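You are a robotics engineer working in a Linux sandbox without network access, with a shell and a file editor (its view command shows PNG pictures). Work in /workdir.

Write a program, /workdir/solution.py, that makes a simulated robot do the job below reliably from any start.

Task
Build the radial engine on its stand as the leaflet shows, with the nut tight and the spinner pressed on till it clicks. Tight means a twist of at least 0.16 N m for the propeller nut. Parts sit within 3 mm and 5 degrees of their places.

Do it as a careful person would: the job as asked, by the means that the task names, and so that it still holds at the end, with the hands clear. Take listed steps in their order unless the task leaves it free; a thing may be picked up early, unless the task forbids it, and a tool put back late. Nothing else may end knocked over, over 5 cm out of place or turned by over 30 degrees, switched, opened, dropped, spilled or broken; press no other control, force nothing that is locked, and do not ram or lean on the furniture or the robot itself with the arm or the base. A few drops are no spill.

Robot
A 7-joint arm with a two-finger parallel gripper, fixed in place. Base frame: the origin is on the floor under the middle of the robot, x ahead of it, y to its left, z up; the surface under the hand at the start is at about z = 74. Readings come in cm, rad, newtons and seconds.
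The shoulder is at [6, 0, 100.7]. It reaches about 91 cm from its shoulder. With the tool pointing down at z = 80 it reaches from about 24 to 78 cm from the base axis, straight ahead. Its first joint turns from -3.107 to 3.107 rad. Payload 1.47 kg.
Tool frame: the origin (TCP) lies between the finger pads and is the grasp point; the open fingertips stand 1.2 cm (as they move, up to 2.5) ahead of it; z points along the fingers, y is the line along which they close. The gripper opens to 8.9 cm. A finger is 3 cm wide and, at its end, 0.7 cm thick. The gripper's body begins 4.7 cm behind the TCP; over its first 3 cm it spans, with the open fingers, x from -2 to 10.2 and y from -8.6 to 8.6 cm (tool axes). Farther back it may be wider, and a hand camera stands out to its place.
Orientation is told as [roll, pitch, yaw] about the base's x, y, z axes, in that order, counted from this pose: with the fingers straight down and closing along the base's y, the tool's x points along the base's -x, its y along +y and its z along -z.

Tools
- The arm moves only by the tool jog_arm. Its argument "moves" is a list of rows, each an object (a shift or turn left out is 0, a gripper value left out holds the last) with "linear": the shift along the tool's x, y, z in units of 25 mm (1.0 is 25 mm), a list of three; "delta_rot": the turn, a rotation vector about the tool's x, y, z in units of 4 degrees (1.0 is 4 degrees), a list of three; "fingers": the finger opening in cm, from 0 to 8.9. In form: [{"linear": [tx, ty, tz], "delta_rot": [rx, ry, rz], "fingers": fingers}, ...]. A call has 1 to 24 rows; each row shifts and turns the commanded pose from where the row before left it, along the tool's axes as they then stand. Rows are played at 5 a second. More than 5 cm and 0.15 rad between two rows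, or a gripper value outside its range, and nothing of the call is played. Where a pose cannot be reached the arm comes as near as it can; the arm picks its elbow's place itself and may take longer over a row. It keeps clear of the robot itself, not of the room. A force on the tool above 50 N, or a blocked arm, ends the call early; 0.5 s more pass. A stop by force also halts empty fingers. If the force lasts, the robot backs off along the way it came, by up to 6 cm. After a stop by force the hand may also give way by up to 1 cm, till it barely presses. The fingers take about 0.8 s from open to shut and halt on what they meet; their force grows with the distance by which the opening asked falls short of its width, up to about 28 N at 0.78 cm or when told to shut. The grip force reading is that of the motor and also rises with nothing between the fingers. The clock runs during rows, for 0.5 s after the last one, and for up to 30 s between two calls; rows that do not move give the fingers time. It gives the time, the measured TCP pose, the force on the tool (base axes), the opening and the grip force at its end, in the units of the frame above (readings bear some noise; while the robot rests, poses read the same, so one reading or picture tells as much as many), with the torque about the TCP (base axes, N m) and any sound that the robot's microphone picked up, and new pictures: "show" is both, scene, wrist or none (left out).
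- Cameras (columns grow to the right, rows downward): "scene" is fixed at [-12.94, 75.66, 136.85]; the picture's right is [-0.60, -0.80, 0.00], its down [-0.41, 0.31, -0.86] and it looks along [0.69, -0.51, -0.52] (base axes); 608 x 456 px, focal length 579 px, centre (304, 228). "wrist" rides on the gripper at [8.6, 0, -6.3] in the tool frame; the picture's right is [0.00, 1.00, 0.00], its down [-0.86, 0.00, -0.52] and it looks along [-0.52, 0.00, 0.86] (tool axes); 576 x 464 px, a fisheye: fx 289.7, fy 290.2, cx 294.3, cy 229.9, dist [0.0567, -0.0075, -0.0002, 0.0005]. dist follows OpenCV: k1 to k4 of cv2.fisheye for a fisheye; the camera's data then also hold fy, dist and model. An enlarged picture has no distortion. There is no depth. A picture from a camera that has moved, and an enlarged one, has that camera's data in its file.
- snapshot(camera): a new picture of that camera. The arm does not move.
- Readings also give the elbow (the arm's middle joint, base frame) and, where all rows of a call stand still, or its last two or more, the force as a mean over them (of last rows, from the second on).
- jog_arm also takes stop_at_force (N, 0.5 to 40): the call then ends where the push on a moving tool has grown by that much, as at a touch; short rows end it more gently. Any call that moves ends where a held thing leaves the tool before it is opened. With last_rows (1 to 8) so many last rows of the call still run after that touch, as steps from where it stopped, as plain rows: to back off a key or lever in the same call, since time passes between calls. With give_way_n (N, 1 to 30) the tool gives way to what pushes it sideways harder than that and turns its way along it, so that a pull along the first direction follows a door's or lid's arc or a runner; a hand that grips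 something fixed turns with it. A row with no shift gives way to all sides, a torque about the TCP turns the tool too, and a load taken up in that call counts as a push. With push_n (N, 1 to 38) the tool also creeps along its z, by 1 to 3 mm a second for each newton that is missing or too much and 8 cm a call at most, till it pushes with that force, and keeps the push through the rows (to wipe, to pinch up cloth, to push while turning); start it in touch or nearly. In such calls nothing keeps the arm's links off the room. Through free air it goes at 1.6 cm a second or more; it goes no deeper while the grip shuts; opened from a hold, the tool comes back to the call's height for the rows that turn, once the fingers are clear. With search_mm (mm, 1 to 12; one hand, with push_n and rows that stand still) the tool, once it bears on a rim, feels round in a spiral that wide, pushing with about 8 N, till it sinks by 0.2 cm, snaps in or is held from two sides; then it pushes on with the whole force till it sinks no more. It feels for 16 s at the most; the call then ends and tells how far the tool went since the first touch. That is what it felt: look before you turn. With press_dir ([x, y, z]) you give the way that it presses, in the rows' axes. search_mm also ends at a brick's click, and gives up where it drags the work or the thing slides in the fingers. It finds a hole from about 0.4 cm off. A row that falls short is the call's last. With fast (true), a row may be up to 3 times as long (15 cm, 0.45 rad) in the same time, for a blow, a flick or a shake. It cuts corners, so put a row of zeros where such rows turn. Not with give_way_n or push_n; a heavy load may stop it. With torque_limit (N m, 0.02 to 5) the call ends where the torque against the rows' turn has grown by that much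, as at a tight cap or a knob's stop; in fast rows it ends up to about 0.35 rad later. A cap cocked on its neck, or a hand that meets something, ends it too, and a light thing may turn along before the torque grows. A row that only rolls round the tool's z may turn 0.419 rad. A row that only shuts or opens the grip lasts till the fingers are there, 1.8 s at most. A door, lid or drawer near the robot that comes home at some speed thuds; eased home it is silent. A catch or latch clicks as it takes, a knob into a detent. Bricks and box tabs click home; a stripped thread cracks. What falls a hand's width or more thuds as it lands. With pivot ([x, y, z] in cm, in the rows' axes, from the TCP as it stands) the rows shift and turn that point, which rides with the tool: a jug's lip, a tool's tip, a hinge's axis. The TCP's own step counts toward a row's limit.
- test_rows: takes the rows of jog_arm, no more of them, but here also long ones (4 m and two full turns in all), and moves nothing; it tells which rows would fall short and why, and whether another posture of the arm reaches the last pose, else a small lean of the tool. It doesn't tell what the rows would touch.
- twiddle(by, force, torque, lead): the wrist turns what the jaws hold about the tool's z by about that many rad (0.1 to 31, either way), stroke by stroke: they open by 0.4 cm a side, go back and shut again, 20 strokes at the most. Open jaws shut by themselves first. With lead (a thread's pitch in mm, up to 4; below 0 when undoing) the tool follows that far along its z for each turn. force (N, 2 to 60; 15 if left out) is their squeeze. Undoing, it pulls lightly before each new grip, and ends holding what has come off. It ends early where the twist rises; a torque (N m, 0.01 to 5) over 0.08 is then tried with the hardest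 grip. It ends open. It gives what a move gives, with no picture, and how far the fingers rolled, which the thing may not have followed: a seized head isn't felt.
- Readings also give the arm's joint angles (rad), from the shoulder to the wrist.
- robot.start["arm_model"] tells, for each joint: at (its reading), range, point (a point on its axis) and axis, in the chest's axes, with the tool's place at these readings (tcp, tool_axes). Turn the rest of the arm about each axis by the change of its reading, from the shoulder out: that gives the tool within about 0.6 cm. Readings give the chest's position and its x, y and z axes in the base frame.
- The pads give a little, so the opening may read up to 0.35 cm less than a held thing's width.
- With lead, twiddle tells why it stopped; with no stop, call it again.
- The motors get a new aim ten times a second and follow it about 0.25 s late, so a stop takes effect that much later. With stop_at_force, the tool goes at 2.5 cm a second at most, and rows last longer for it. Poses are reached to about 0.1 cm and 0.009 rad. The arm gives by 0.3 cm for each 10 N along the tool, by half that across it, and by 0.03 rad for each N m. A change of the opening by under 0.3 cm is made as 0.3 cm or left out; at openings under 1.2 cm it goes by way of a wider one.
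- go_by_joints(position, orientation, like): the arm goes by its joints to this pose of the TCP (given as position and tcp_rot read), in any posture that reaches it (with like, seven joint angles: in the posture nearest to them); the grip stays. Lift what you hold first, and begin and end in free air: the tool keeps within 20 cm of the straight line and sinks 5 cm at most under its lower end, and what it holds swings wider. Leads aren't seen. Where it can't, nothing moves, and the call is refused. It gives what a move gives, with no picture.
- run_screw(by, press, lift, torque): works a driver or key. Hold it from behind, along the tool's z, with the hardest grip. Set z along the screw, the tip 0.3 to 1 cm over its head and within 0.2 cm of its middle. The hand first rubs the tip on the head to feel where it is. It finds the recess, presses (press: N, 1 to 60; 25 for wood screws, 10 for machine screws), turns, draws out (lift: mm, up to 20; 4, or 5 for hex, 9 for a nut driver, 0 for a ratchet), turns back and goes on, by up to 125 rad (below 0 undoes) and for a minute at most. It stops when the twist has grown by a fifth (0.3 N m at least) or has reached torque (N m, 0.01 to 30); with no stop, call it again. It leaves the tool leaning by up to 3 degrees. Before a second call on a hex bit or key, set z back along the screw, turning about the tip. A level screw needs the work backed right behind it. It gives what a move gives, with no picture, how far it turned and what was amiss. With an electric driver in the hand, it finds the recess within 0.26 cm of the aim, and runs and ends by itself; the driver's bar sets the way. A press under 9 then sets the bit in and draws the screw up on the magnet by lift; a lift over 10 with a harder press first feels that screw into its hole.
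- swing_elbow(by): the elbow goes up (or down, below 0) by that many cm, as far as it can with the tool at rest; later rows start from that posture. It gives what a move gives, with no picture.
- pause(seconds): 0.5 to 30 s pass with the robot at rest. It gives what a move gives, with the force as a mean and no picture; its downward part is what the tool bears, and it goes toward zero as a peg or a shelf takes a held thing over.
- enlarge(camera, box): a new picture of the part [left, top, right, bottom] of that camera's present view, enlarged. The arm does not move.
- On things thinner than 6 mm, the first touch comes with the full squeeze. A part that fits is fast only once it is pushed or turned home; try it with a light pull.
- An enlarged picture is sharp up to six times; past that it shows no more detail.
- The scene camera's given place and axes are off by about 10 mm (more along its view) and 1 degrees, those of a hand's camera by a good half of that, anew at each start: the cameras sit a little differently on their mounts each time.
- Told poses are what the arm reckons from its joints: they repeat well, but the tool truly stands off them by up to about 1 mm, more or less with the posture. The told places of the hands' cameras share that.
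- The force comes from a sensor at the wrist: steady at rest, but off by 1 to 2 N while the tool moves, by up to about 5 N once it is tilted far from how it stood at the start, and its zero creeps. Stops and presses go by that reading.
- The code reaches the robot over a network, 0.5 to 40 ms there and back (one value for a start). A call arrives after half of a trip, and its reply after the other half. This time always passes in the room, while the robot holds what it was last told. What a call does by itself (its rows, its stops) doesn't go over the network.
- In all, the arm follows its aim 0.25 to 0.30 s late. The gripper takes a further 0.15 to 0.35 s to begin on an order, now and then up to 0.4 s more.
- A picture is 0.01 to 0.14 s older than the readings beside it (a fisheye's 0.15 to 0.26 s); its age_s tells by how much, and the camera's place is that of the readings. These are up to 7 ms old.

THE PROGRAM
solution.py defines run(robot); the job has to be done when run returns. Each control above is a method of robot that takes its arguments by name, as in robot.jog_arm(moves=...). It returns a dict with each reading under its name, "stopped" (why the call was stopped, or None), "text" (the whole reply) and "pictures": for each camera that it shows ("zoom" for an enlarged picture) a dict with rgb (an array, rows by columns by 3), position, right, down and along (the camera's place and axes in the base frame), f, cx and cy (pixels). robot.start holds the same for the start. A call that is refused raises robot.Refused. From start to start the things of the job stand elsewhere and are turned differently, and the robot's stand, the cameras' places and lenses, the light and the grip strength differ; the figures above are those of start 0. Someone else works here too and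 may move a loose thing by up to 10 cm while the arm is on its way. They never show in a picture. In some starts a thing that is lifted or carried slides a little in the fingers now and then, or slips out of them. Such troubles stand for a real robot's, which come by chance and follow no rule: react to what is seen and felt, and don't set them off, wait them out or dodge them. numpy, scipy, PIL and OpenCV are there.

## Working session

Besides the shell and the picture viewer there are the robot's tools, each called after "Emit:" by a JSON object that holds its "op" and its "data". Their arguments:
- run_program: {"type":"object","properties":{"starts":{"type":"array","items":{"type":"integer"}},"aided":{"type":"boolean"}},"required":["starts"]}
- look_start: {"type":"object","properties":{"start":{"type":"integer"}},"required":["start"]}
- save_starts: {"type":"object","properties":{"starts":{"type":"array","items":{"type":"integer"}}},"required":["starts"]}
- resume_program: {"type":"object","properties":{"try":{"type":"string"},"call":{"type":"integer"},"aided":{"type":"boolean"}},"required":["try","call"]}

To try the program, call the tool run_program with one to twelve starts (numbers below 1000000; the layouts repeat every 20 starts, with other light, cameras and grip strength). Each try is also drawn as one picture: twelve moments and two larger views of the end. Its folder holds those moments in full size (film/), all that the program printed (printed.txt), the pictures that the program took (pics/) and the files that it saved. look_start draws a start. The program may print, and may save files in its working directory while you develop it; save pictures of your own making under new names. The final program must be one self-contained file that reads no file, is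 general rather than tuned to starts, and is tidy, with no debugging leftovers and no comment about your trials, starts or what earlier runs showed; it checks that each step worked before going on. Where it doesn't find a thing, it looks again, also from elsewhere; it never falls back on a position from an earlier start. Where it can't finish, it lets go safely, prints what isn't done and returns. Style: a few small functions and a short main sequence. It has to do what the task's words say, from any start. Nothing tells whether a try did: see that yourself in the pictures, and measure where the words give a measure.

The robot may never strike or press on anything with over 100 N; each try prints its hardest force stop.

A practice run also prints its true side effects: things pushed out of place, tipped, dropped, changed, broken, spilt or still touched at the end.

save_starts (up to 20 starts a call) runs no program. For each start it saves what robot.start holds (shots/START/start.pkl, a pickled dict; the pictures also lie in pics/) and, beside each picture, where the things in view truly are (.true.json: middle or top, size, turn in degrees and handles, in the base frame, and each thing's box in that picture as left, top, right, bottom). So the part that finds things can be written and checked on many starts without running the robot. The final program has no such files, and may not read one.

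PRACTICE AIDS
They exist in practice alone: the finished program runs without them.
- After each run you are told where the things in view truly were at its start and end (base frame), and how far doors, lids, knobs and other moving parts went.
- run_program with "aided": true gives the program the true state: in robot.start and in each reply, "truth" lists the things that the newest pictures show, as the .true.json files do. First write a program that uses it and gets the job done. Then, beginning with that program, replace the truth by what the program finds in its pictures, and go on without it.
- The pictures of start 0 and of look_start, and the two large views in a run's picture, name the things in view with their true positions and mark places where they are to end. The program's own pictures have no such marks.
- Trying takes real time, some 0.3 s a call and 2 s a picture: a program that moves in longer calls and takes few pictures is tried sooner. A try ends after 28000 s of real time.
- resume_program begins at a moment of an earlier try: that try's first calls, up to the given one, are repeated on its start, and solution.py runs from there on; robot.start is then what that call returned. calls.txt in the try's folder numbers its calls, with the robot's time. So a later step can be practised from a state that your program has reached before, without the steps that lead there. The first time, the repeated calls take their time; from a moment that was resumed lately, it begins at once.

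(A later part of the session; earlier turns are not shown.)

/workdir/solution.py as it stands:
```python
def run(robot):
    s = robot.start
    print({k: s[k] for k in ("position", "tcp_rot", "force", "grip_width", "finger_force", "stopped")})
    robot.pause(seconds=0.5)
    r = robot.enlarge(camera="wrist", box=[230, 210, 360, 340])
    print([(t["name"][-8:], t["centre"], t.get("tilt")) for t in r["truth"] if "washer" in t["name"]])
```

```bash
cd /workdir && cat src/d_arm.py src/e_plan.py
```

```text
# ---------------------------------------------------------------- the arm

UPRIGHT = turn(x=PI)
OPEN, PAD, PALM = 8.9, 1.55, 4.75


def fingertip(width):
    """How far the fingertips stand ahead of the TCP."""
    return np.sqrt(5.9 ** 2 - (width / 2 - 0.75) ** 2) - 3.38


def fingers(width):
    """The room that the fingers and their links take up, in the tool's axes."""
    tip, y = fingertip(width), width / 2
    finger = [Block((-PAD, y, tip - 4.1), (PAD, y + 0.75, tip)),
              Block((-0.9, y, tip - 5.3), (0.9, y + 1.5, tip - 0.8)),
              Block((-1.3, y, tip - 7), (1.3, y + 3.3, tip - 4.8)),
              Block((-1.3, 4, tip - 10), (1.3, 5.5 + 0.8 * y, tip - 6.2))]
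    return finger + [block.at(turn(z=PI)) for block in finger]


BODY = [Block((-2.9, -5.3, -8), (2.9, 5.3, -PALM)), Block((-3.8, -5.3, -18), (3.8, 5.3, -8)),
        Block((-5.8, -1.9, -12.5), (0, 1.9, -8.4)), Block((7.3, -2.2, -11), (11.5, 2.2, -5.8)),
        Block((0, -1.5, -16), (10, 1.5, -9)), Block((-7, -7, -33), (7, 7, -18))]
SIGHT = Block((2.9, -1.5, -9), (7.3, 1.5, -PALM))  # the camera looks at what is to be taken through here


def posture(pose):
    """Bearing and radius from the shoulder, height, spin of the wrist, and the tool's lean about its x and y."""
    upright = frame(turn=unit(np.cross(pose[:3, 2], UPRIGHT[:3, 2])) * tilt_between(pose, UPRIGHT)) @ pose
    way = pose[:3, 3] - SHOULDER
    return np.r_[heading(way), norm(way[:2]), pose[2, 3], wrap(heading(way) - heading(upright[:, 0])),
                 turn_between(upright, pose)[:2]]


def posed(bearing, radius, z, spin, roll=0.0, pitch=0.0):
    """The tool pose that has this posture."""
    place = shift(*SHOULDER[:2], z) @ turn(z=bearing) @ shift(radius)
    return place @ turn(z=-spin) @ UPRIGHT @ turn(roll, pitch)


def in_reach(pose, limit=63.0):
    """Whether the wrist joint is within limit of the shoulder, and the tool not too near to it."""
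    flange = apply(pose, (0, 0, -24.7)) - SHOULDER
    stretch = norm(flange - 7.6 * unit(flange - (flange @ pose[:3, 2]) * pose[:3, 2]))
    _, radius, _, spin, *_ = posture(pose)
    return stretch < (limit if abs(spin) < 2.6 else 58.0) and radius > 22


class Arm:
    """Keeps the pose last asked for (aim) and the pose last read (pose)."""

    def __init__(self, robot):
        self.robot, self.mount, self.clicked = robot, np.eye(4), False
        self.note(robot.start)
        self.lens = View(robot.start["pictures"]["wrist"])
        self.camera = inv(self.pose) @ self.lens.told

    def note(self, reply):
        self.reply, self.width, self.joints = reply, reply["grip_width"], reply["joint angles"]
        self.pose = frame(reply["position"], Rotation.from_euler("xyz", reply["tcp_rot"]).as_rotvec()) @ turn(y=PI)
        self.aim = self.pose
        self.clicked |= bool(re.search("heard:.*(snap|click)", reply["text"]))

    def call(self, control, **arguments):
        try:
            return getattr(self.robot, control)(**arguments)
        except self.robot.Refused as refusal:
            raise Trouble(f"{control} was refused: {refusal}") from None

    def act(self, control, **arguments):
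        """Uses a control; returns why it stopped early, if it did."""
        self.note(self.call(control, **arguments))
        return self.reply["stopped"]

    def jog(self, path, **options):
        """Plays one row for each pose; returns why it stopped early, if it did."""
        rows = [{"linear": (apply(inv(a), b[:3, 3]) / 2.5).tolist(),
                 "delta_rot": (np.degrees(turn_between(a, b)) / 4).tolist()} for a, b in chain(self.aim, *path)]
        for first in range(0, len(rows), 24):
            if self.act("jog_arm", moves=rows[first:first + 24], **options):
                break
        return self.reply["stopped"]

    def move(self, *poses, step=3.0):
        """Goes straight from pose to pose through free air."""
        goal = poses[-1]
        for way in (poses, [goal]):
            if self.jog([pose for a, b in chain(self.aim, *way) for pose in between(a, b, step, 0.14)] + [goal]):
                raise Trouble(self.reply["stopped"])
            if distance(self.pose, goal) < 0.6 and norm(turn_between(self.pose, goal)) < 0.06:
                self.aim = frame((goal - self.pose)[:3, 3] / 2) @ self.pose
                self.aim = self.aim @ frame(turn=turn_between(self.pose, goal) / 2)
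                return
        raise Trouble("the arm fell short")

    def feel(self, pose, force=5.0, step=0.3, **options):
        """Goes gently towards pose; tells whether it got there without a touch."""
        return not self.jog(between(self.aim, pose, step, 0.02), stop_at_force=force, **options)

    def grip(self, width):
        self.act("jog_arm", moves=[{"fingers": float(np.clip(width, 0, OPEN))}])

    def holds(self):
        return self.width > 0.8 and self.reply["finger_force"] > 8

    def look(self, centre=None, radius=None):
        """A picture from the wrist at rest: all of its view, or enlarged round centre."""
        self.act("pause", seconds=1.0)
        if centre is None:
            return View(self.call("snapshot", camera="wrist")["pictures"]["wrist"], self.mount)
        camera = self.pose @ self.camera
        ball = centre + radius * np.r_[np.eye(3), -np.eye(3)] @ camera[:3, :3].T
        pixels = np.clip(self.lens.project(ball, camera @ self.mount), 0, self.lens.rgb.shape[1::-1])
        box = np.r_[pixels.min(0), pixels.max(0)].tolist()
        return View(self.call("enlarge", camera="wrist", box=box)["pictures"]["zoom"], self.mount)

    def looking_at(self, point, span, yaw, pitch=0.0):
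        """The tool pose that has point in the middle of the picture, span from the camera."""
        return frame(point) @ turn(z=yaw) @ UPRIGHT @ turn(y=pitch) @ frame(-apply(self.camera, (0, 0, span)))


# ---------------------------------------------------------------- planning

LIFT = 4.2
SAG = 3.0  # how much lower a part may hang if it slides or swings in the fingers


@dataclass(eq=False)
class Part:
    """grasp is how the part was taken; hold is the tool's pose in its axes as last measured."""
    kind: Kind
    pose: np.ndarray
    grasp: "Grasp" = None
    hold: np.ndarray = None

    def cloud(self):
        return apply(self.pose, self.kind.shape.cloud)

    def load(self, sag=0.0):
        """The room that the part takes up while it is held, in the tool's axes."""
        box = self.kind.shape.box
        return [Block(box.low - (0, 0, sag), box.high).at(inv(self.grasp.tool))]


class Bench:
    """What is known of the table and of the things on it."""

    def __init__(self, bearing):
        self.bearing, self.front, self.leaflet, self.stand = bearing, None, None, None
        self.loose, self.built = [], []
        self.mistakes = []  # parts of the map that a closer look did not bear out
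        self.held, self.placed, self.sweeps = None, None, 0

    def mounted(self):
        """The parts on the stand, with the one that has been let go there but is not yet checked."""
        return self.built + [self.placed] * (self.placed is not None)

    def engine(self):
        """The stand and what is built on it, as one shape."""
        members = [(STAND, shift())] + [(part.kind.shape, inv(self.stand) @ part.pose) for part in self.built]
        return Shape([solid.at(pose) for shape, pose in members for solid in shape.solids],
                     np.vstack([apply(pose, shape.ends) for shape, pose in members]), STAND.step)

    def move_stand(self, pose):
        for part in self.mounted():
            part.pose = pose @ inv(self.stand) @ part.pose
        self.stand = pose

    def obstacles(self, without=None):
        """Points on everything that stands on the table."""
        clouds = [part.cloud() for part in self.loose + self.mounted() if part is not without]
        if self.leaflet is not None:
            clouds.append(self.leaflet.points(1.5))
        if self.stand is not None:
            clouds.append(apply(self.stand, STAND.cloud))
        return np.vstack(clouds + [np.zeros((1, 3))])

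    def seats(self, kind, grasp):
        """The poses in which a part that is held so may end."""
        seat = self.stand @ shift(z=kind.seat)
        sides = [seat @ turn(z=k * SLOT_ANGLE) for k in range(7)]
        if kind is EXHAUST:
            return [side @ turn(z=-heading(grasp.tool[:, 3])) for side in sides]
        if kind is CYLINDER:
            slots = [side @ shift(SLOT_RADIUS) for side in sides]
            return [slot for slot in slots if all(distance(slot, part.pose) > 2 for part in self.built)]
        if kind is PROPELLER:
            return [seat @ turn(z=heading(self.front[:, 1]) - heading(seat[:, 0]) + half) for half in (0, PI)]
        return [seat @ yaw for yaw in ALL_ROUND]


def gap(pose, blocks, points):
    """The least distance of the blocks, which ride on pose, from the points."""
    local = apply(inv(pose), points[norm(points - apply(pose, (0, 0, -10)), axis=1) < 28])
    return min(block.gap(local) for block in blocks) if len(local) else np.inf


def is_free(pose, blocks, points, margin):
    """Whether the blocks keep clear of the points and of the table."""
    lowest = min(apply(pose, block.corners())[:, 2].min() for block in blocks)
    return lowest > TABLE + margin / 8 - 0.1 and gap(pose, blocks, points) > margin


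def route(arm, goal, points, load):
    """Poses from the arm's aim to goal, round the shoulder and as low as the things in the way allow."""
    start, end = posture(arm.aim), posture(goal)
    start[3] = arm.joints[6] + wrap(start[3] - arm.joints[6])
    if abs(start[3] + wrap(end[3] - start[3])) < PI + 0.1:
        end[3] = start[3] + wrap(end[3] - start[3])
    count = int(np.abs((end - start) / [0.035, 2, np.inf, 0.12, 0.1, 0.1]).max()) + 2
    shares = np.linspace(0, 1, count)
    steps, blocks = start + shares[:, None] * (end - start), BODY + fingers(arm.width) + load
    steps[:, 1] -= np.sin(PI * shares) * max(0, min(start[1], end[1]) - 60) * min(1, count / 15)
    steps[1:-1, 2] = min(start[2], end[2]) if load else steps[1:-1, 2]
    for step in steps[1:-1]:
        while not is_free(posed(*step), blocks, points, 1.5):
            step[2] += 1
    steps[:, 2] = (steps[:, 2] - 2.5 * np.abs(np.arange(count) - np.arange(count)[:, None])).max(1)
    return [posed(*step) for step in steps] + [goal]


def travel(arm, bench, goal):
    arm.move(*route(arm, goal, bench.obstacles(), bench.held.load(SAG) if bench.held else []), step=4.5)


@dataclass
class Grasp:
    """The tool's pose in the axes of a part, the width between the fingers, and their room on each side."""
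    tool: np.ndarray
    width: float
    room: float = 0.8

    @property
    def opening(self):
        return min(OPEN, self.width + 2 * self.room)


def mounting_grasps(kind):
    """From straight above; at the exhaust ring the hand leans outward, to keep clear of the crankcase."""
    if kind is not EXHAUST:
        return [pitched(grip, kind.tips, kind.width, 0.0) for grip in kind.grips]
    return [Grasp(grip @ shift(z=0.7) @ turn(x=-0.2 * unit(grip[:2, 3]) @ grip[:2, 1]) @ UPRIGHT
                  @ shift(z=0.25 - fingertip(kind.width)), kind.width, 0.5) for grip in kind.grips]


def pitched(grip, tips, width, pitch):
    """A grasp with the hand pitched about its closing line and the fingers' lowest edge at the height tips."""
    behind = np.copysign(min(PAD * np.cos(pitch), 0.25 / max(np.tan(abs(pitch)), 1e-6)), pitch)
    corner = shift(np.copysign(PAD, pitch), 0, -fingertip(width))
    return Grasp(grip @ shift(-behind, 0, tips) @ UPRIGHT @ turn(y=pitch) @ corner, width)


def can_take(pose, grasp, points, margin, stretch=63.0):
    """Whether the open hand can come straight down to this grasp on a part at pose."""
    blocks, tool = BODY + [SIGHT] + fingers(grasp.opening), pose @ grasp.tool
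    return (in_reach(tool, stretch) and in_reach(shift(z=4) @ tool, stretch)
            and all(is_free(tool @ shift(z=-back), blocks, points, margin) for back in (0, 2, 4.5, 8)))


def effort(arm, tool):
    """Favours poses near the wrist's present spin and far from its stops."""
    spin = posture(tool)[3]
    return abs(spin - posture(arm.aim)[3]) + 2 * max(0, abs(spin) - 1.5)


def plan_mount(arm, part, points):
    """The easiest grasp in which the part can go straight on to the stand, or None."""
    grasps = sorted(mounting_grasps(part.kind), key=lambda grasp: effort(arm, part.pose @ grasp.tool))
    for margin, grasp in product((1.2, 0.4), grasps):
        if can_take(part.pose, grasp, points, margin):
            return grasp
    return None


def plan_fetch(arm, part, points):
    """The least pitched grasp that gets at the part, if need be askew or with the arm stretched; or None."""
    kind = part.kind
    grips = sorted([(grip, kind.width) for grip in kind.grips] + list(kind.spare),
                   key=lambda grip: effort(arm, part.pose @ grip[0] @ UPRIGHT))
    points = np.vstack([points, part.cloud()])
    reaches = (63, 0), (64.4, 0), (64.4, 0.4), (64.7, 0.8)
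    skews = (0, 0.2, -0.2, 0.4, -0.4) if kind is CYLINDER else (0,)
    pitches = 0.0, 0.2, -0.2, 0.4, -0.4, 0.55, 0.7, 0.85, 1.0
    for (stretch, short), skew, pitch in product(reaches, skews, pitches):
        for (grip, width), room in product(grips, (0.8, 1.4, 3.0)):
            grasp = Grasp(pitched(grip @ turn(z=skew) @ shift(-short), kind.tips, width, pitch).tool, width, room)
            if can_take(part.pose, grasp, points, 0.5, stretch):
                return grasp
    return None


def plan_grasp(arm, bench, part):
    """A grasp (or None), and whether the part can be mounted in it."""
    points = bench.obstacles(part)
    grasp = plan_mount(arm, part, points)
    return grasp or plan_fetch(arm, part, points), grasp is not None


def plan_lift(bench, part):
    """Poses that lift the held part off the table, by a way aside where something overhangs it."""
    tool, points = part.pose @ part.grasp.tool, bench.obstacles()
    above = points[points[:, 2] > part.cloud()[:, 2].max() + 0.5]
    for reach, angle in product(np.arange(0, 8, 1.5), np.arange(12) * PI / 6):
        aside = shift(reach * np.cos(angle), reach * np.sin(angle), 0.8) @ tool
        if (all(gap(shift(z=z) @ aside, part.load(), above) > 0.7 for z in np.arange(6))
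                and (not reach or in_reach(shift(z=LIFT) @ aside) and all(
                    gap(pose, BODY + fingers(part.grasp.width) + part.load(), points) > 0.2
                    for pose in between(shift(z=0.8) @ tool, aside, 1, 1)))):
            return shift(z=0.8) @ tool, aside, shift(z=LIFT - 0.8) @ aside
    return shift(z=0.8) @ tool, shift(z=LIFT) @ tool


def plan_set_down(bench, part, grasp):
    """A free place near the part where it can be put down in this grasp and then taken to be mounted."""
    points = bench.obstacles(part)
    shadows = cKDTree(points[:, :2])
    places = grid(bench.front, np.arange(7, 40, 2.5), np.arange(-50, 50, 2.5)).reshape(-1, 3)
    places = places[np.abs(norm(places[:, :2] - SHOULDER[:2], axis=1) - 50) < 13]
    places = places[shadows.query(places[:, :2])[0] > 4.5]
    places = places[np.argsort(norm(places - part.pose[:3, 3], axis=1))]
    for place, spin in product(places, (0, 0.8, -0.8, 1.6, -1.6, 2.4, -2.4)):
        swing = heading(place - SHOULDER) - heading(part.pose[:3, 3] - SHOULDER) + spin
        pose = frame(place) @ turn(z=heading(part.pose[:, 0]) + swing)
        cloud = apply(pose, part.kind.shape.cloud)
        if (shadows.query(cloud[:, :2])[0].min() > 2.5 and apply(inv(bench.front), cloud)[:, 0].min() > 3
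                and can_take(pose, grasp, points, 1.0)
                and any(can_take(pose, other, points, 1.2) for other in mounting_grasps(part.kind))):
            return pose
    raise Trouble(f"no free place for the {part.kind.name}")


def drop_height(bench, tool):
    """How far over this pose the hand has to let go, so that its body clears the shaft."""
    points = bench.obstacles()
    return next((z for z in np.arange(0, 2, 0.15) if gap(shift(z=z) @ tool, BODY, points) > 0.25), np.inf)


def plan_seat(arm, bench, part):
    """Where the held part is to end."""
    def cost(seat):
        tool = seat @ part.grasp.tool
        return not in_reach(tool), effort(arm, tool) + 20 * drop_height(bench, tool)

    return min(bench.seats(part.kind, part.grasp), key=cost)
```

```bash
cd /workdir && cat src/f_job.py
```

```text
# ---------------------------------------------------------------- looking

def work_bearing(scene):
    """The direction from the shoulder to the spot on the table that the scene camera looks at."""
    sight = scene.pose[:3, 2]
    return heading(scene.eye + sight * (TABLE - scene.eye[2]) / sight[2] - SHOULDER)


def withdraw(arm, bench):
    """Takes the hand above the leaflet's height, and the elbow over the line from the shoulder to it."""
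    bearing, spin = posture(arm.aim)[0], np.copysign(PI / 2, arm.joints[6])
    goal = posed(bearing, 54, TABLE + 34, spin)
    travel(arm, bench, goal)
    if abs(arm.joints[0] - bearing) > 0.3:
        angles = Rotation.from_matrix((goal @ turn(y=PI))[:3, :3]).as_euler("xyz")
        with suppress(Trouble):
            arm.act("go_by_joints", position=goal[:3, 3].tolist(), orientation=angles.tolist(),
                    like=[bearing, 0.2, 0, 1.5, 0, 1.4, spin])


def sweep(arm, bench):
    """Pictures along an arc over the table; another arc each time."""
    withdraw(arm, bench)
    bearing, _, _, spin, *_ = posture(arm.aim)
    radius, bench.sweeps, views = (54, 50, 57)[bench.sweeps % 3], bench.sweeps + 1, []
    for offset in np.arange(-2.5, 3) * (0.36 if bearing < bench.bearing else -0.36):
        eye = posed(bench.bearing + offset, radius, TABLE + 39, spin, 0, 0.25)
        travel(arm, bench, eye @ frame(-arm.camera[:3, 3]))
        views.append(arm.look())
    return views


def find_furniture(bench, views):
    front, leaflet = find_front(views), find_leaflet(views)
    if front is None or leaflet is None:
        raise Trouble("the table or the leaflet was not found")
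    bench.front, bench.leaflet = front, leaflet


def find_parts(bench, views):
    """Lists the parts that still lie on the table."""
    screens = [part.kind.shape.box.grown(0.5).at(part.pose)
               for part in bench.mounted() if part.kind is not EXHAUST]
    table = TableMap(views, bench.front, [bench.leaflet] + screens)
    foot = bench.leaflet.points(0.5)
    table.wipe(foot[foot[:, 2] < TABLE + 3], 1.2)
    table.wipe(apply(bench.stand, STAND.cloud), 1.5)
    bench.loose = []
    for kind in PLAINEST_FIRST:
        count = ORDER[len(bench.mounted()):].count(kind)
        doubted = [part.pose[:3, 3] for part in bench.mistakes if part.kind is kind]
        if count:
            bench.loose += [Part(kind, pose) for pose in table.find(kind.shape, kind.period, count, doubted)]


def measure_stand(arm, bench):
    """Finds the stand exactly and, while it is bare, how the camera truly sits on the hand."""
    centre, side, pictures = apply(bench.stand, (0, 0, 5)), np.sign(posture(arm.aim)[3]), []
    for spin, pitch in ((2.3, -0.3), (1.4, 0.35), (0, 0.2), (-1.4, -0.05), (-2.3, 0.35)):
        pose = arm.looking_at(centre, 24, heading(centre - SHOULDER) - side * spin, pitch)
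        if in_reach(pose) and is_free(pose, BODY + fingers(arm.width), bench.obstacles(), 1.0):
            travel(arm, bench, pose)
            pictures.append(arm.look(centre, 9).picture)
    engine = bench.engine()

    def fit_all(guesses):
        views = [View(picture, arm.mount) for picture in pictures]
        fits = [(view, *best_fit(view, engine, guesses, 2.5, (1, 1, 1, 0.02, 0.02, 0.1))) for view in views]
        fits = sorted((fit for fit in fits if fit[2] > 0.35), key=lambda fit: -fit[2])
        if len(fits) < 3:
            raise Trouble("the stand was not seen well")
        return [fit[:2] for rank, fit in enumerate(fits) if rank < 3 or fit[2] > 0.8 * fits[0][2]]

    stand = fit_all([bench.stand @ turn(z=yaw) for yaw in np.arange(-5, 5) * SLOT_ANGLE / 10])[0][1]
    for _ in range(2):
        correction, stand, error = calibrate(*zip(*fit_all([stand])), 0.001 if bench.mounted() else 0.5)
        arm.mount = arm.mount @ correction
    if error > 3:
        raise Trouble("the views of the stand disagree")
    bench.move_stand(stand)


def take_stock(arm, bench):
    """Finds the table, the leaflet, the stand and the loose parts."""
    views = sweep(arm, bench)
    if not bench.mounted():
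        find_furniture(bench, views)
        stands = TableMap(views, bench.front, [bench.leaflet]).find(STAND)
        if not stands:
            raise Trouble("the stand was not found")
        bench.stand = stands[0]
    measure_stand(arm, bench)
    views = [View(view.picture, arm.mount) for view in views]
    if not bench.mounted():
        find_furniture(bench, views)
    find_parts(bench, views)


def fit_part(arm, kind, guesses, radius, spread, axes=np.eye(3)):
    """Looks at a part that is expected near the middle guess; returns its pose and the fit's quality."""
    shape = kind.shape
    centre = apply(guesses[len(guesses) // 2], shape.middle)
    view = arm.look(centre, min(shape.box.high[0], 7) + np.max(radius) + 0.5)
    screens = [block.at(arm.pose) for block in fingers(arm.width)]
    return best_fit(view, shape, guesses, radius, spread, axes, screens)


def yawed(part, span):
    """The part's pose, turned in fine steps by up to span."""
    steps = int(span * part.kind.shape.box.high[0] / 0.3) if part.kind.period else 0
    return [part.pose @ turn(z=span * k / max(steps, 1)) for k in range(-steps, steps + 1)]


def measure_loose(arm, bench, part):
    """Puts the pose of a part that lies on the table right."""
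    spread = 0.5, 0.5, 0, 0, 0, 0.2 * bool(part.kind.period)
    pose, quality = fit_part(arm, part.kind, yawed(part, 0.8), 2.0, spread)
    if quality < 0.4:
        bench.mistakes.append(part)
        raise Trouble(f"no {part.kind.name} where it was expected")
    part.pose = pose


def measure_held(arm, part):
    """Puts the hold right: the part may have slid or swung between the pads, and the ring may have rolled."""
    kind, pads = part.kind, arm.pose @ shift(z=fingertip(arm.width) - 0.7)
    rolls = np.linspace(-0.24, 0.24, 9) if kind is EXHAUST else [0]
    guesses = [pads @ turn(roll, swing) @ inv(pads) @ arm.pose @ inv(part.hold)
               for roll, swing in product(rolls, np.linspace(-0.6, 0.6, 25))]
    spread = 0.3, 0.1, 0.3, 0.01 + 0.05 * (kind is EXHAUST), 0.15, 0.03 * bool(kind.period)
    pose, quality = fit_part(arm, kind, guesses, (1.2, 0.25), spread, arm.pose[:3, :3])
    if quality < 0.45 or not arm.holds():
        raise Trouble(f"the {kind.name} is not in the hand as it should be")
    part.hold = inv(pose) @ arm.pose


def measure_placed(arm, part):
    """The pose of a part that has been let go on the stand, and the fit's quality."""
    spread = 0.2, 0.2, 0.2, 0.03, 0.03, 0.03 * bool(part.kind.period)
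    return fit_part(arm, part.kind, yawed(part, 0.3), 1.0, spread)


# ---------------------------------------------------------------- handling

def approach(arm, bench, part):
    """Comes over the part and measures it; returns a grasp, and whether it serves for mounting."""
    for attempt in range(4):
        grasp, direct = plan_grasp(arm, bench, part)
        if grasp is None:
            break
        hover = part.pose @ grasp.tool @ shift(z=-8)
        if attempt and distance(hover, arm.aim) < 2.5 and norm(turn_between(hover, arm.aim)) < 0.3:
            arm.move(hover)
            return grasp, direct
        arm.grip(grasp.opening)
        travel(arm, bench, hover)
        measure_loose(arm, bench, part)
    raise Trouble(f"the hand cannot get at the {part.kind.name}")


def take(arm, bench, part, grasp):
    """Goes down gently from over the part and shuts the fingers on it."""
    tool = part.pose @ grasp.tool
    arm.grip(grasp.opening)
    arm.move(tool @ shift(z=-4.5), step=2)
    if not arm.feel(tool, 6, 0.45):
        raise Trouble(f"the fingers met something on the way to the {part.kind.name}")
    arm.grip(0)
    if arm.width < grasp.width - 0.55:
        raise Trouble(f"the {part.kind.name} was missed")
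    bench.loose.remove(part)
    bench.held, part.grasp, part.hold = part, grasp, grasp.tool


def let_go(arm, bench, room):
    """Opens the fingers by room on each side and draws them off."""
    arm.grip(arm.width + 2 * room)
    bench.held = None
    arm.move(arm.aim @ shift(z=-3), step=1)


def set_down(arm, bench, part, place):
    """Lowers the held part on to the table, pushes it level if it has swung in the fingers, and lets go."""
    tool = place @ part.grasp.tool
    travel(arm, bench, shift(z=LIFT) @ tool)
    arm.feel(shift(z=-0.1) @ tool, 4)
    for _ in range(3):
        if arm.pose[2, 3] > tool[2, 3] + 0.6:
            arm.feel(tool, 12, 0.15, give_way_n=2)
    let_go(arm, bench, 0.8)
    part.pose = place
    bench.loose.append(part)
    arm.move(tool @ shift(z=-8))


def pick(arm, bench, kind):
    """Takes a part of that kind in a grasp for mounting, if need be by way of a better place on the table."""
    parts = sorted(bench.loose, key=lambda part: distance(part.pose, bench.stand))
    part = next((part for part in parts if part.kind is kind and plan_grasp(arm, bench, part)[0]), None)
    if part is None:
        raise Trouble(f"no {kind.name} within reach")
    for _ in range(3):
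        grasp, direct = approach(arm, bench, part)
        place = None if direct else plan_set_down(bench, part, grasp)
        take(arm, bench, part, grasp)
        arm.move(*plan_lift(bench, part), step=1)
        if direct:
            return part
        set_down(arm, bench, part, place)
    raise Trouble(f"the {kind.name} cannot be taken from above")


def clear_hand(arm, bench):
    """Puts down what the hand holds, and gets the hand into free air."""
    part = bench.held
    with suppress(Trouble):
        arm.act("swing_elbow", by=10)
    if part is None or not arm.holds():
        with suppress(Trouble):
            let_go(arm, bench, 0.4)
        arm.feel(arm.aim @ shift(z=-5), 15, 0.5)
        return
    if distance(arm.pose, bench.stand @ shift(z=10)) < 14:
        arm.feel(shift(z=max(0, TABLE + SHAFT_TOP + 4 - arm.pose[2, 3])) @ arm.aim, 15)
    now = arm.pose @ inv(part.grasp.tool)
    part.pose = shift(*now[:2, 3], TABLE) @ turn(z=heading(now[:, 0]))
    set_down(arm, bench, part, plan_set_down(bench, part, part.grasp))


# ---------------------------------------------------------------- mounting

THREAD_PITCH_MM, TWIST = 1.25, 0.25


def height(arm, part):
    """How far the held part is above part.pose."""
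    return (arm.pose @ inv(part.hold))[2, 3] - part.pose[2, 3]


def sink(arm, part, goal, step=0.15, pushes=8, centre=False):
    """Lowers the held part to the height goal, giving way sideways where it rubs; tells whether it got there."""
    options, stalls = {}, 0
    for _ in range(pushes):
        before, aside = height(arm, part), (part.pose - arm.pose @ inv(part.hold))[:2, 3] * centre
        if before < goal + 0.12 or arm.feel(shift(*aside, goal - before) @ arm.aim, 5.5, step, **options):
            return True
        if not arm.holds():
            raise Trouble(f"the {part.kind.name} slipped out")
        options, centre, stalls = {"give_way_n": 1}, False, stalls + (before - height(arm, part) < 0.03)
        if stalls == 3:
            break
    return height(arm, part) < goal + 0.2


def lead_in(part):
    """How far beside its place a part is led in: the ring and the cylinders keep away from the crankcase."""
    if part.kind is CYLINDER:
        return (0.07 * part.pose[:3, 0] + 0.05 * unit(SHOULDER - part.pose[:3, 3]))[:2]
    return -2 * (part.pose @ part.hold)[:2, 2] * (part.kind is EXHAUST)


def enter(arm, bench, part):
    """Brings the held part over its place, and a little way on to the shaft or into the slot."""
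    def over(z, nudge=(0, 0)):
        return shift(*(nudge + aside), z) @ part.pose @ part.hold

    aside, planned = lead_in(part), part.pose @ part.hold
    rim = (POST_TOP if part.kind is CYLINDER else SHAFT_TOP) - part.kind.seat
    travel(arm, bench, over(rim + SAG))
    for nudge in [(0, 0)] * 2 + [(0.15 * np.cos(a), 0.15 * np.sin(a)) for a in np.arange(6) * 2.4]:
        measure_held(arm, part)
        tool = part.pose @ part.hold
        if tilt_between(tool, planned) > 0.15 or drop_height(bench, tool) > drop_height(bench, planned) + 0.4:
            raise Trouble(f"the {part.kind.name} has slid in the fingers")
        arm.move(over(rim + 0.8, nudge))
        arm.move(over(rim + 0.3, nudge))
        if sink(arm, part, max(rim - 0.9, 0.3), pushes=4):
            return
        arm.move(shift(z=rim + 0.5 - height(arm, part)) @ arm.aim, over(rim + 1.5), step=0.5)
    raise Trouble(f"the {part.kind.name} does not go in")


def lower(arm, bench, part):
    """Takes the held part down until it bears on its seat, or as far as the shaft lets the hand go."""
    drop = drop_height(bench, part.pose @ part.hold)
    for goal, step in ((2, 0.5), (0.6, 0.3), (0.2, 0.15)):
        if not sink(arm, part, drop + goal, step, centre=part.kind is EXHAUST and goal < 2):
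            raise Trouble(f"the {part.kind.name} sticks")
    if not drop and arm.feel(shift(z=-0.6 - height(arm, part)) @ arm.aim, 4, 0.1):
        raise Trouble(f"the {part.kind.name} finds no seat")


def mount(arm, bench, part):
    """Puts the held part in its place (the nut and the spinner as far as they slide), and draws the hand off."""
    kind = part.kind
    part.pose = plan_seat(arm, bench, part)
    enter(arm, bench, part)
    if kind in (NUT, SPINNER):
        arm.feel(shift(z=-height(arm, part)) @ arm.aim, 4, 0.15)
    else:
        lower(arm, bench, part)
    bench.placed = part
    let_go(arm, bench, 0.25)
    arm.feel(shift(z=5 if kind is CYLINDER else max(3, TABLE + SHAFT_TOP + 4 - arm.aim[2, 3])) @ arm.aim, 15, 0.5)
    arm.grip(OPEN)


def over_shaft(bench, z, spin):
    """The upright tool on the shaft's axis, z above the table."""
    return posed(*posture(bench.stand @ shift(z=z))[:3], spin)


def tighten(arm, bench):
    """Screws the nut down until it bears with the twist."""
    tool = over_shaft(bench, NUT.seat + 0.6 + fingertip(NUT.width), 0.5)
    arm.grip(NUT.width + 1.2)
    travel(arm, bench, shift(z=3) @ tool)
    for _ in range(8):
        arm.move(tool)
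        if "torque asked" in (arm.act("twiddle", by=14, lead=THREAD_PITCH_MM, torque=TWIST) or ""):
            arm.move(shift(z=4) @ arm.aim)
            return arm.grip(OPEN)
    raise Trouble("the nut does not get tight")


def click_on(arm, bench):
    """Presses on the spinner's tip with the end of one finger until it clicks.

    The loose spinner leans where the finger drifts, so the finger is steered along the shaft's axis,
    and round it once the push is firm.
    """
    tool = over_shaft(bench, SPINNER.seat + SPINNER.shape.box.high[2] + fingertip(0), 0) @ shift(y=0.35)
    arm.grip(0)
    travel(arm, bench, shift(z=2) @ tool)
    arm.move(shift(z=0.6) @ tool)
    for step in range(40):
        firm = norm(arm.reply["force"]) > 28
        aside = (tool - arm.pose)[:2, 3] + 0.15 * firm * np.array([np.cos(0.7 * step), np.sin(0.7 * step)])
        goal = shift(*0.7 * aside, 0 if firm else -0.15) @ arm.aim
        if arm.clicked or arm.pose[2, 3] < tool[2, 3] - 0.5 or arm.jog([goal]):
            break
    arm.move(shift(z=4) @ arm.aim)
    arm.grip(OPEN)
    if not arm.clicked:
        raise Trouble("the spinner does not click")


def inspect(arm, bench, part):
    """Checks that the part sits right, in doubt from more sides; if it does not, the hand takes it back."""
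    middle, fits = apply(part.pose, part.kind.shape.middle), []
    for spin in (None, 1.2, -1.2):
        if spin or distance(arm.aim, part.pose) > 18:
            travel(arm, bench, arm.looking_at(middle, 26, heading(middle - SHOULDER) - (spin or 0), 0.2))
        pose, quality = measure_placed(arm, part)
        if quality > 0.5 and distance(pose, part.pose) < 0.28 and norm(turn_between(pose, part.pose)) < 0.075:
            return
        fits.append((pose, quality))
    pose, quality = max(fits, key=lambda fit: fit[1])
    if quality < 0.45:
        bench.placed = None
    elif part.kind not in (NUT, SPINNER):
        part.pose, bench.placed = pose, None
        bench.loose.append(part)
        arm.grip(part.grasp.width + 1)
        travel(arm, bench, part.pose @ part.grasp.tool @ shift(z=-10))
        take(arm, bench, part, Grasp(part.grasp.tool, part.grasp.width, 0.4))
    raise Trouble(f"the {part.kind.name} does not sit right")


# ---------------------------------------------------------------- the job

def install(arm, bench, kind):
    """One step of the leaflet: mounts a part of that kind, fastens it if need be, and checks it."""
    if abs(arm.joints[0] - posture(arm.aim)[0]) > 0.8:
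        withdraw(arm, bench)
    if bench.placed is None:
        mount(arm, bench, pick(arm, bench, kind))
    if kind is NUT:
        tighten(arm, bench)
    if kind is SPINNER:
        click_on(arm, bench)
    inspect(arm, bench, bench.placed)
    bench.built, bench.placed = bench.mounted(), None


def persist(arm, bench, kind):
    """Installs a part; after trouble it empties the hand, takes stock anew and tries again."""
    for attempt in range(8):
        try:
            if attempt:
                clear_hand(arm, bench)
            if attempt or not bench.built:
                take_stock(arm, bench)
            return install(arm, bench, kind)
        except Trouble as trouble:
            print(f"Trouble: {trouble}")
    raise Trouble("too many tries")


def run(robot):
    arm, bench = Arm(robot), Bench(work_bearing(View(robot.start["pictures"]["scene"])))
    try:
        for kind in ORDER:
            persist(arm, bench, kind)
        print("The engine is built.")
    except Trouble:
        print("Not mounted:", ", ".join(kind.name for kind in ORDER[len(bench.built):]))
        with suppress(Trouble):
            clear_hand(arm, bench)
    with suppress(Trouble):
        withdraw(arm, bench)
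```

```bash
cd /workdir && bash dev/build.sh && wc -l solution.py && cat dev/build.sh dev/resume.sh dev/sum.sh dev/sub.py && cat dev/debug.py && ls dev runs | tail -80
```

```text
1389 solution.py
#!/bin/bash
# build.sh [extra files]: joins the sources into solution.py
cd /workdir; cat src/[a-z]_*.py "$@" > solution.py; cat src/[a-z]_*.py > dev/sol.py
#!/bin/bash
# resume.sh RUN CALL [COUNT]: builds a solution that goes on from a checkpoint
cat > /workdir/dev/xr.py <<EOT
def run(robot):
    arm, bench = restore(robot, '$1', $2)
    try:
        for kind in ORDER[len(bench.built):][:${3:-99}]:
            persist(arm, bench, kind)
    except Trouble as e:
        print('gave up', e)
EOT
bash /workdir/dev/build.sh dev/debug.py dev/xr.py
#!/bin/bash
# sum.sh RUN: troubles of each start
for d in /workdir/runs/$1_*; do echo "== $(basename $d): $(grep -c '=====' $d/log.txt) built; $(tail -1 $d/printed.txt | cut -c1-100)"; grep -E "TROUBLE|  STOP|heard: [^s]" $d/log.txt | grep -v "twist at the wrist" | sed 's/ post \[.*//; s/; the commanded pose is now the measured one//' | cut -c1-150 | head -${2:-8}; done
def sub(path, old, new):
    path='/workdir/src/'+path if '/' not in path else path
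    s=open(path).read(); assert s.count(old)==1,(path,old,s.count(old)); open(path,'w').write(s.replace(old,new))
def subfn(path, first, after, new):
    path='/workdir/src/'+path
    s=open(path).read(); a=s.index(first); b=s.index(after,a+1) if after else len(s); open(path,'w').write(s[:a]+new+s[b:])


# ---- debug hooks
import pickle, time as _time
np.set_printoptions(suppress=True, linewidth=220, precision=2)
_S = dict(n=0, arm=None, truth=None, bench=None)
_NAMES = {'cylinder': 'engine cylinder', 'propeller': 'two-blade propeller'}
_log = open('log.txt', 'w')
def _p(*a):
    arm = _S['arm']
    print(f"[{_S['n']} t{arm.reply['clock'] if arm and hasattr(arm, 'reply') else 0:.0f}]", *a, file=_log, flush=True)
class _Robot:
    def __init__(s, robot): s.r = robot; s.start = robot.start; s.Refused = robot.Refused; _S['truth'] = robot.start.get('truth')
    def __getattr__(s, name):
        f = getattr(s.r, name)
        def g(**k):
            r = f(**k); _S['n'] += 1
            if r.get('pictures'): _S['truth'] = r.get('truth'); _S['pic'] = _S['n']; _S['npic'] = _S.get('npic', 0) + 1
            if name == 'snapshot' and _S.get('last') != 'snapshot': _S['seen'] = {}
            if r.get('pictures'): _S['last'] = name
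            if name == 'snapshot': _S.setdefault('seen', {}).update({(t['name'], *np.round(t['centre'])): t for t in r.get('truth') or []})
            if r.get('stopped') and 'as much as was asked' not in r['stopped']: _p('  STOP', name, r['stopped'][:160], r.get('position'), 'F', r.get('force'))
            extra = [l for l in r['text'].split('\n') if l.split(':')[0] not in ('clock', 'position', 'tcp_rot', 'force', 'moment', 'grip_width', 'finger_force', 'joint angles', 'elbow', 'chest position', 'chest axes', 'mean force') and not l.startswith(('joints allow', 'stops so far')) and l != r.get('stopped')]
            if extra and not r.get('pictures') and name != 'pause' and not all(e.startswith('mean') for e in extra): _p('  TEXT', name, ' | '.join(extra)[:400])
            return r
        return g
_init = Arm.__init__
def _i(self, robot): _S['arm'] = self; _init(self, _Robot(robot))
Arm.__init__ = _i
def _truth(shape, pose):
    kind = [k for k in ORDER if k.shape is shape]
    if not kind or not _S['truth']: return ''
    c = apply(pose, shape.middle)
    T = [t for t in _S['truth'] if t['name'] == _NAMES.get(kind[0].name, kind[0].name)]
    if not T: return 'no truth'
    t = min(T, key=lambda t: norm(c - t['centre']))
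    return f"err {c - t['centre']} yaw {np.degrees(wrap(heading(pose[:, 0]) - np.radians(t['yaw']), kind[0].period)) if kind[0].period else 0:.1f} truetilt {t.get('tilt')}"
_best = best_fit
def best_fit(view, shape, guesses, radius, spread, axes=np.eye(3), screens=()):
    pose, q = _best(view, shape, guesses, radius, spread, axes, screens)
    g = guesses[len(guesses) // 2]
    name = ([k.name for k in ORDER if k.shape is shape] + ['stand'])[0]
    _p(f"  fit {name} q={q:.2f} d={axes.T @ (apply(pose, shape.middle) - apply(g, shape.middle))} r(deg)={np.degrees(axes.T @ g[:3, :3] @ turn_between(g, pose))}", _truth(shape, pose))
    pickle.dump(dict(pic=_S['pic'], npic=_S['npic'], mount=_S['arm'].mount, name=name, guesses=guesses, radius=radius, spread=spread, axes=axes, tool=_S['arm'].pose, width=_S['arm'].width, pose=pose, q=q, truth=_S['truth']), open('fits.pkl', 'ab'))
    return pose, q
def _trace(name, show=lambda r, *a: ''):
    f = globals().get(name)
    if f is None: return
    def g(*a, **k):
        t = _time.process_time()
        try: r = f(*a, **k)
        except Trouble as e:
            if not hasattr(e, 'told'):
                e.told = 1; _p(name, 'TROUBLE', e, _st())
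            raise
        _p(name, f'({_time.process_time() - t:.1f}s)', show(r, *a)); return r
    globals()[name] = g
def _st():
    a = _S['arm']; return f"post {posture(a.pose)} w {a.width} q {np.array(a.reply['joint angles'])} F {a.reply['force']}"
_trace('calibrate', lambda r, *a: f"mount {r[0][:3, 3]} {turn_between(np.eye(4), r[0]) * 1000} stand {r[1][:3, 3]} {np.degrees(heading(r[1][:, 0])):.2f} err {r[2]:.2f}")
def _fp(r, bench, *a):
    _p('  TRUTH', ' '.join(f"{t['name'][-9:]}{t['centre']}/{t.get('tilt')}" for t in _S.get('seen', {}).values()))
    _S['bench'] = bench; pickle.dump(dict(front=bench.front, stand=bench.stand, mount=_S['arm'].mount, leaflet=(bench.leaflet.low, bench.leaflet.high, bench.leaflet.pose), loose=[(p.kind.name, p.pose) for p in bench.loose]), open('bench.pkl', 'ab'))
    return ' '.join(f"{p.kind.name[:11]}{p.pose[:2, 3].round(1)}" for p in bench.loose)
_trace('find_parts', _fp)
_trace('take', lambda r, *a: a[2].kind.name + ' ' + _st())
_trace('set_down', lambda r, *a: _st())
_trace('clear_hand', lambda r, *a: _st())
_trace('withdraw', lambda r, *a: _st())
_trace('sink', lambda r, *a: f'{r} goal {a[2]:.2f} h {height(a[0], a[1]):.2f}')
_trace('tighten')
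_trace('click_on')
_trace('plan_lift', lambda r, *a: f'aside {distance(r[0], r[1]) * (len(r) > 2):.1f} {len(r)}')
_trace('lower', lambda r, *a: f'h {height(a[0], a[2]):.2f}')
_trace('take_stock')
_trace('enter', lambda r, *a: _st())
_trace('install', lambda r, *a: '=====' + a[2].name)

_feel = Arm.feel
def _f(self, pose, *a, **k):
    r = _feel(self, pose, *a, **k)
    if VERBOSE or not r: _p('    feel', r, 'left', self.pose[:3, 3] - pose[:3, 3], 'F', self.reply['force'], 'M', self.reply['moment'])
    return r
Arm.feel = _f
VERBOSE = False
def _dump(bench, arm):
    return dict(n=_S['n'], bearing=bench.bearing, front=bench.front, stand=bench.stand, mount=arm.mount, leaflet=(bench.leaflet.low, bench.leaflet.high, bench.leaflet.pose), loose=[(p.kind.name, p.pose) for p in bench.loose], built=[(p.kind.name, p.pose) for p in bench.built], start=arm.robot.start['pictures']['wrist'], camera=arm.camera)
_inst = install
def install(arm, bench, kind):
    pickle.dump(_dump(bench, arm), open('points.pkl', 'ab')); _p('CHECKPOINT', kind.name)
    return _inst(arm, bench, kind)
def restore(robot, run, n):
    import glob
    with open(glob.glob(f'/workdir/runs/{run}*')[0] + '/points.pkl', 'rb') as f:
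        while (d := pickle.load(f))['n'] != n: pass
    robot.start['pictures'] = {'wrist': d['start']}
    arm = Arm(robot); arm.mount, arm.camera = d['mount'], d['camera']; _S['n'] = n
    K = {k.name: k for k in ORDER}
    bench = Bench(d['bearing']); bench.front, bench.stand = d['front'], d['stand']; bench.leaflet = Block(*d['leaflet'][:2], pose=d['leaflet'][2])
    bench.loose = [Part(K[a], b) for a, b in d['loose']]; bench.built = [Part(K[a], b) for a, b in d['built']]
    return arm, bench
_co = click_on
def click_on(arm, bench):
    j = arm.jog; rows = []
    def jj(path, **o):
        r = j(path, **o)
        if len(path) == 1: rows.append(f"{arm.pose[:3, 3] - bench.stand[:3, 3]}{np.round(arm.reply['force'])}")
        return r
    arm.jog = jj
    try: return _co(arm, bench)
    finally: del arm.jog; _p('  PRESS', len(rows), *rows[:1], '..', *rows[-3:])
027_start35
027_start36
027_start37
027_start38
027_start39
027_start40
027_start41
028_start30
029_start30
030_start30
031_start35
032_start42
032_start43
033_start42
034_start42
035_start42
036_start42
037_start42
038_start42
039_start42
040_start42
041_start42
041_start44
041_start45
041_start46
041_start47
041_start48
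041_start49
041_start50
041_start51
041_start52
041_start53
041_start54
042_start50
043_start55
043_start56
043_start57
043_start58
043_start59
043_start60
043_start61
043_start62
043_start63
043_start64
043_start65
043_start66
044_start67
044_start68
044_start69
044_start70
044_start71
044_start72
044_start73
044_start74
044_start75
044_start76
044_start77
044_start78
045_start73
045_start75
045_start77
045_start78
046_start77
047_start77
048_start77
049_start77
050_start77
051_start79
051_start80
051_start81
051_start82
051_start83
051_start84
051_start85
051_start86
051_start87
051_start88
051_start89
051_start90
052_start88
```

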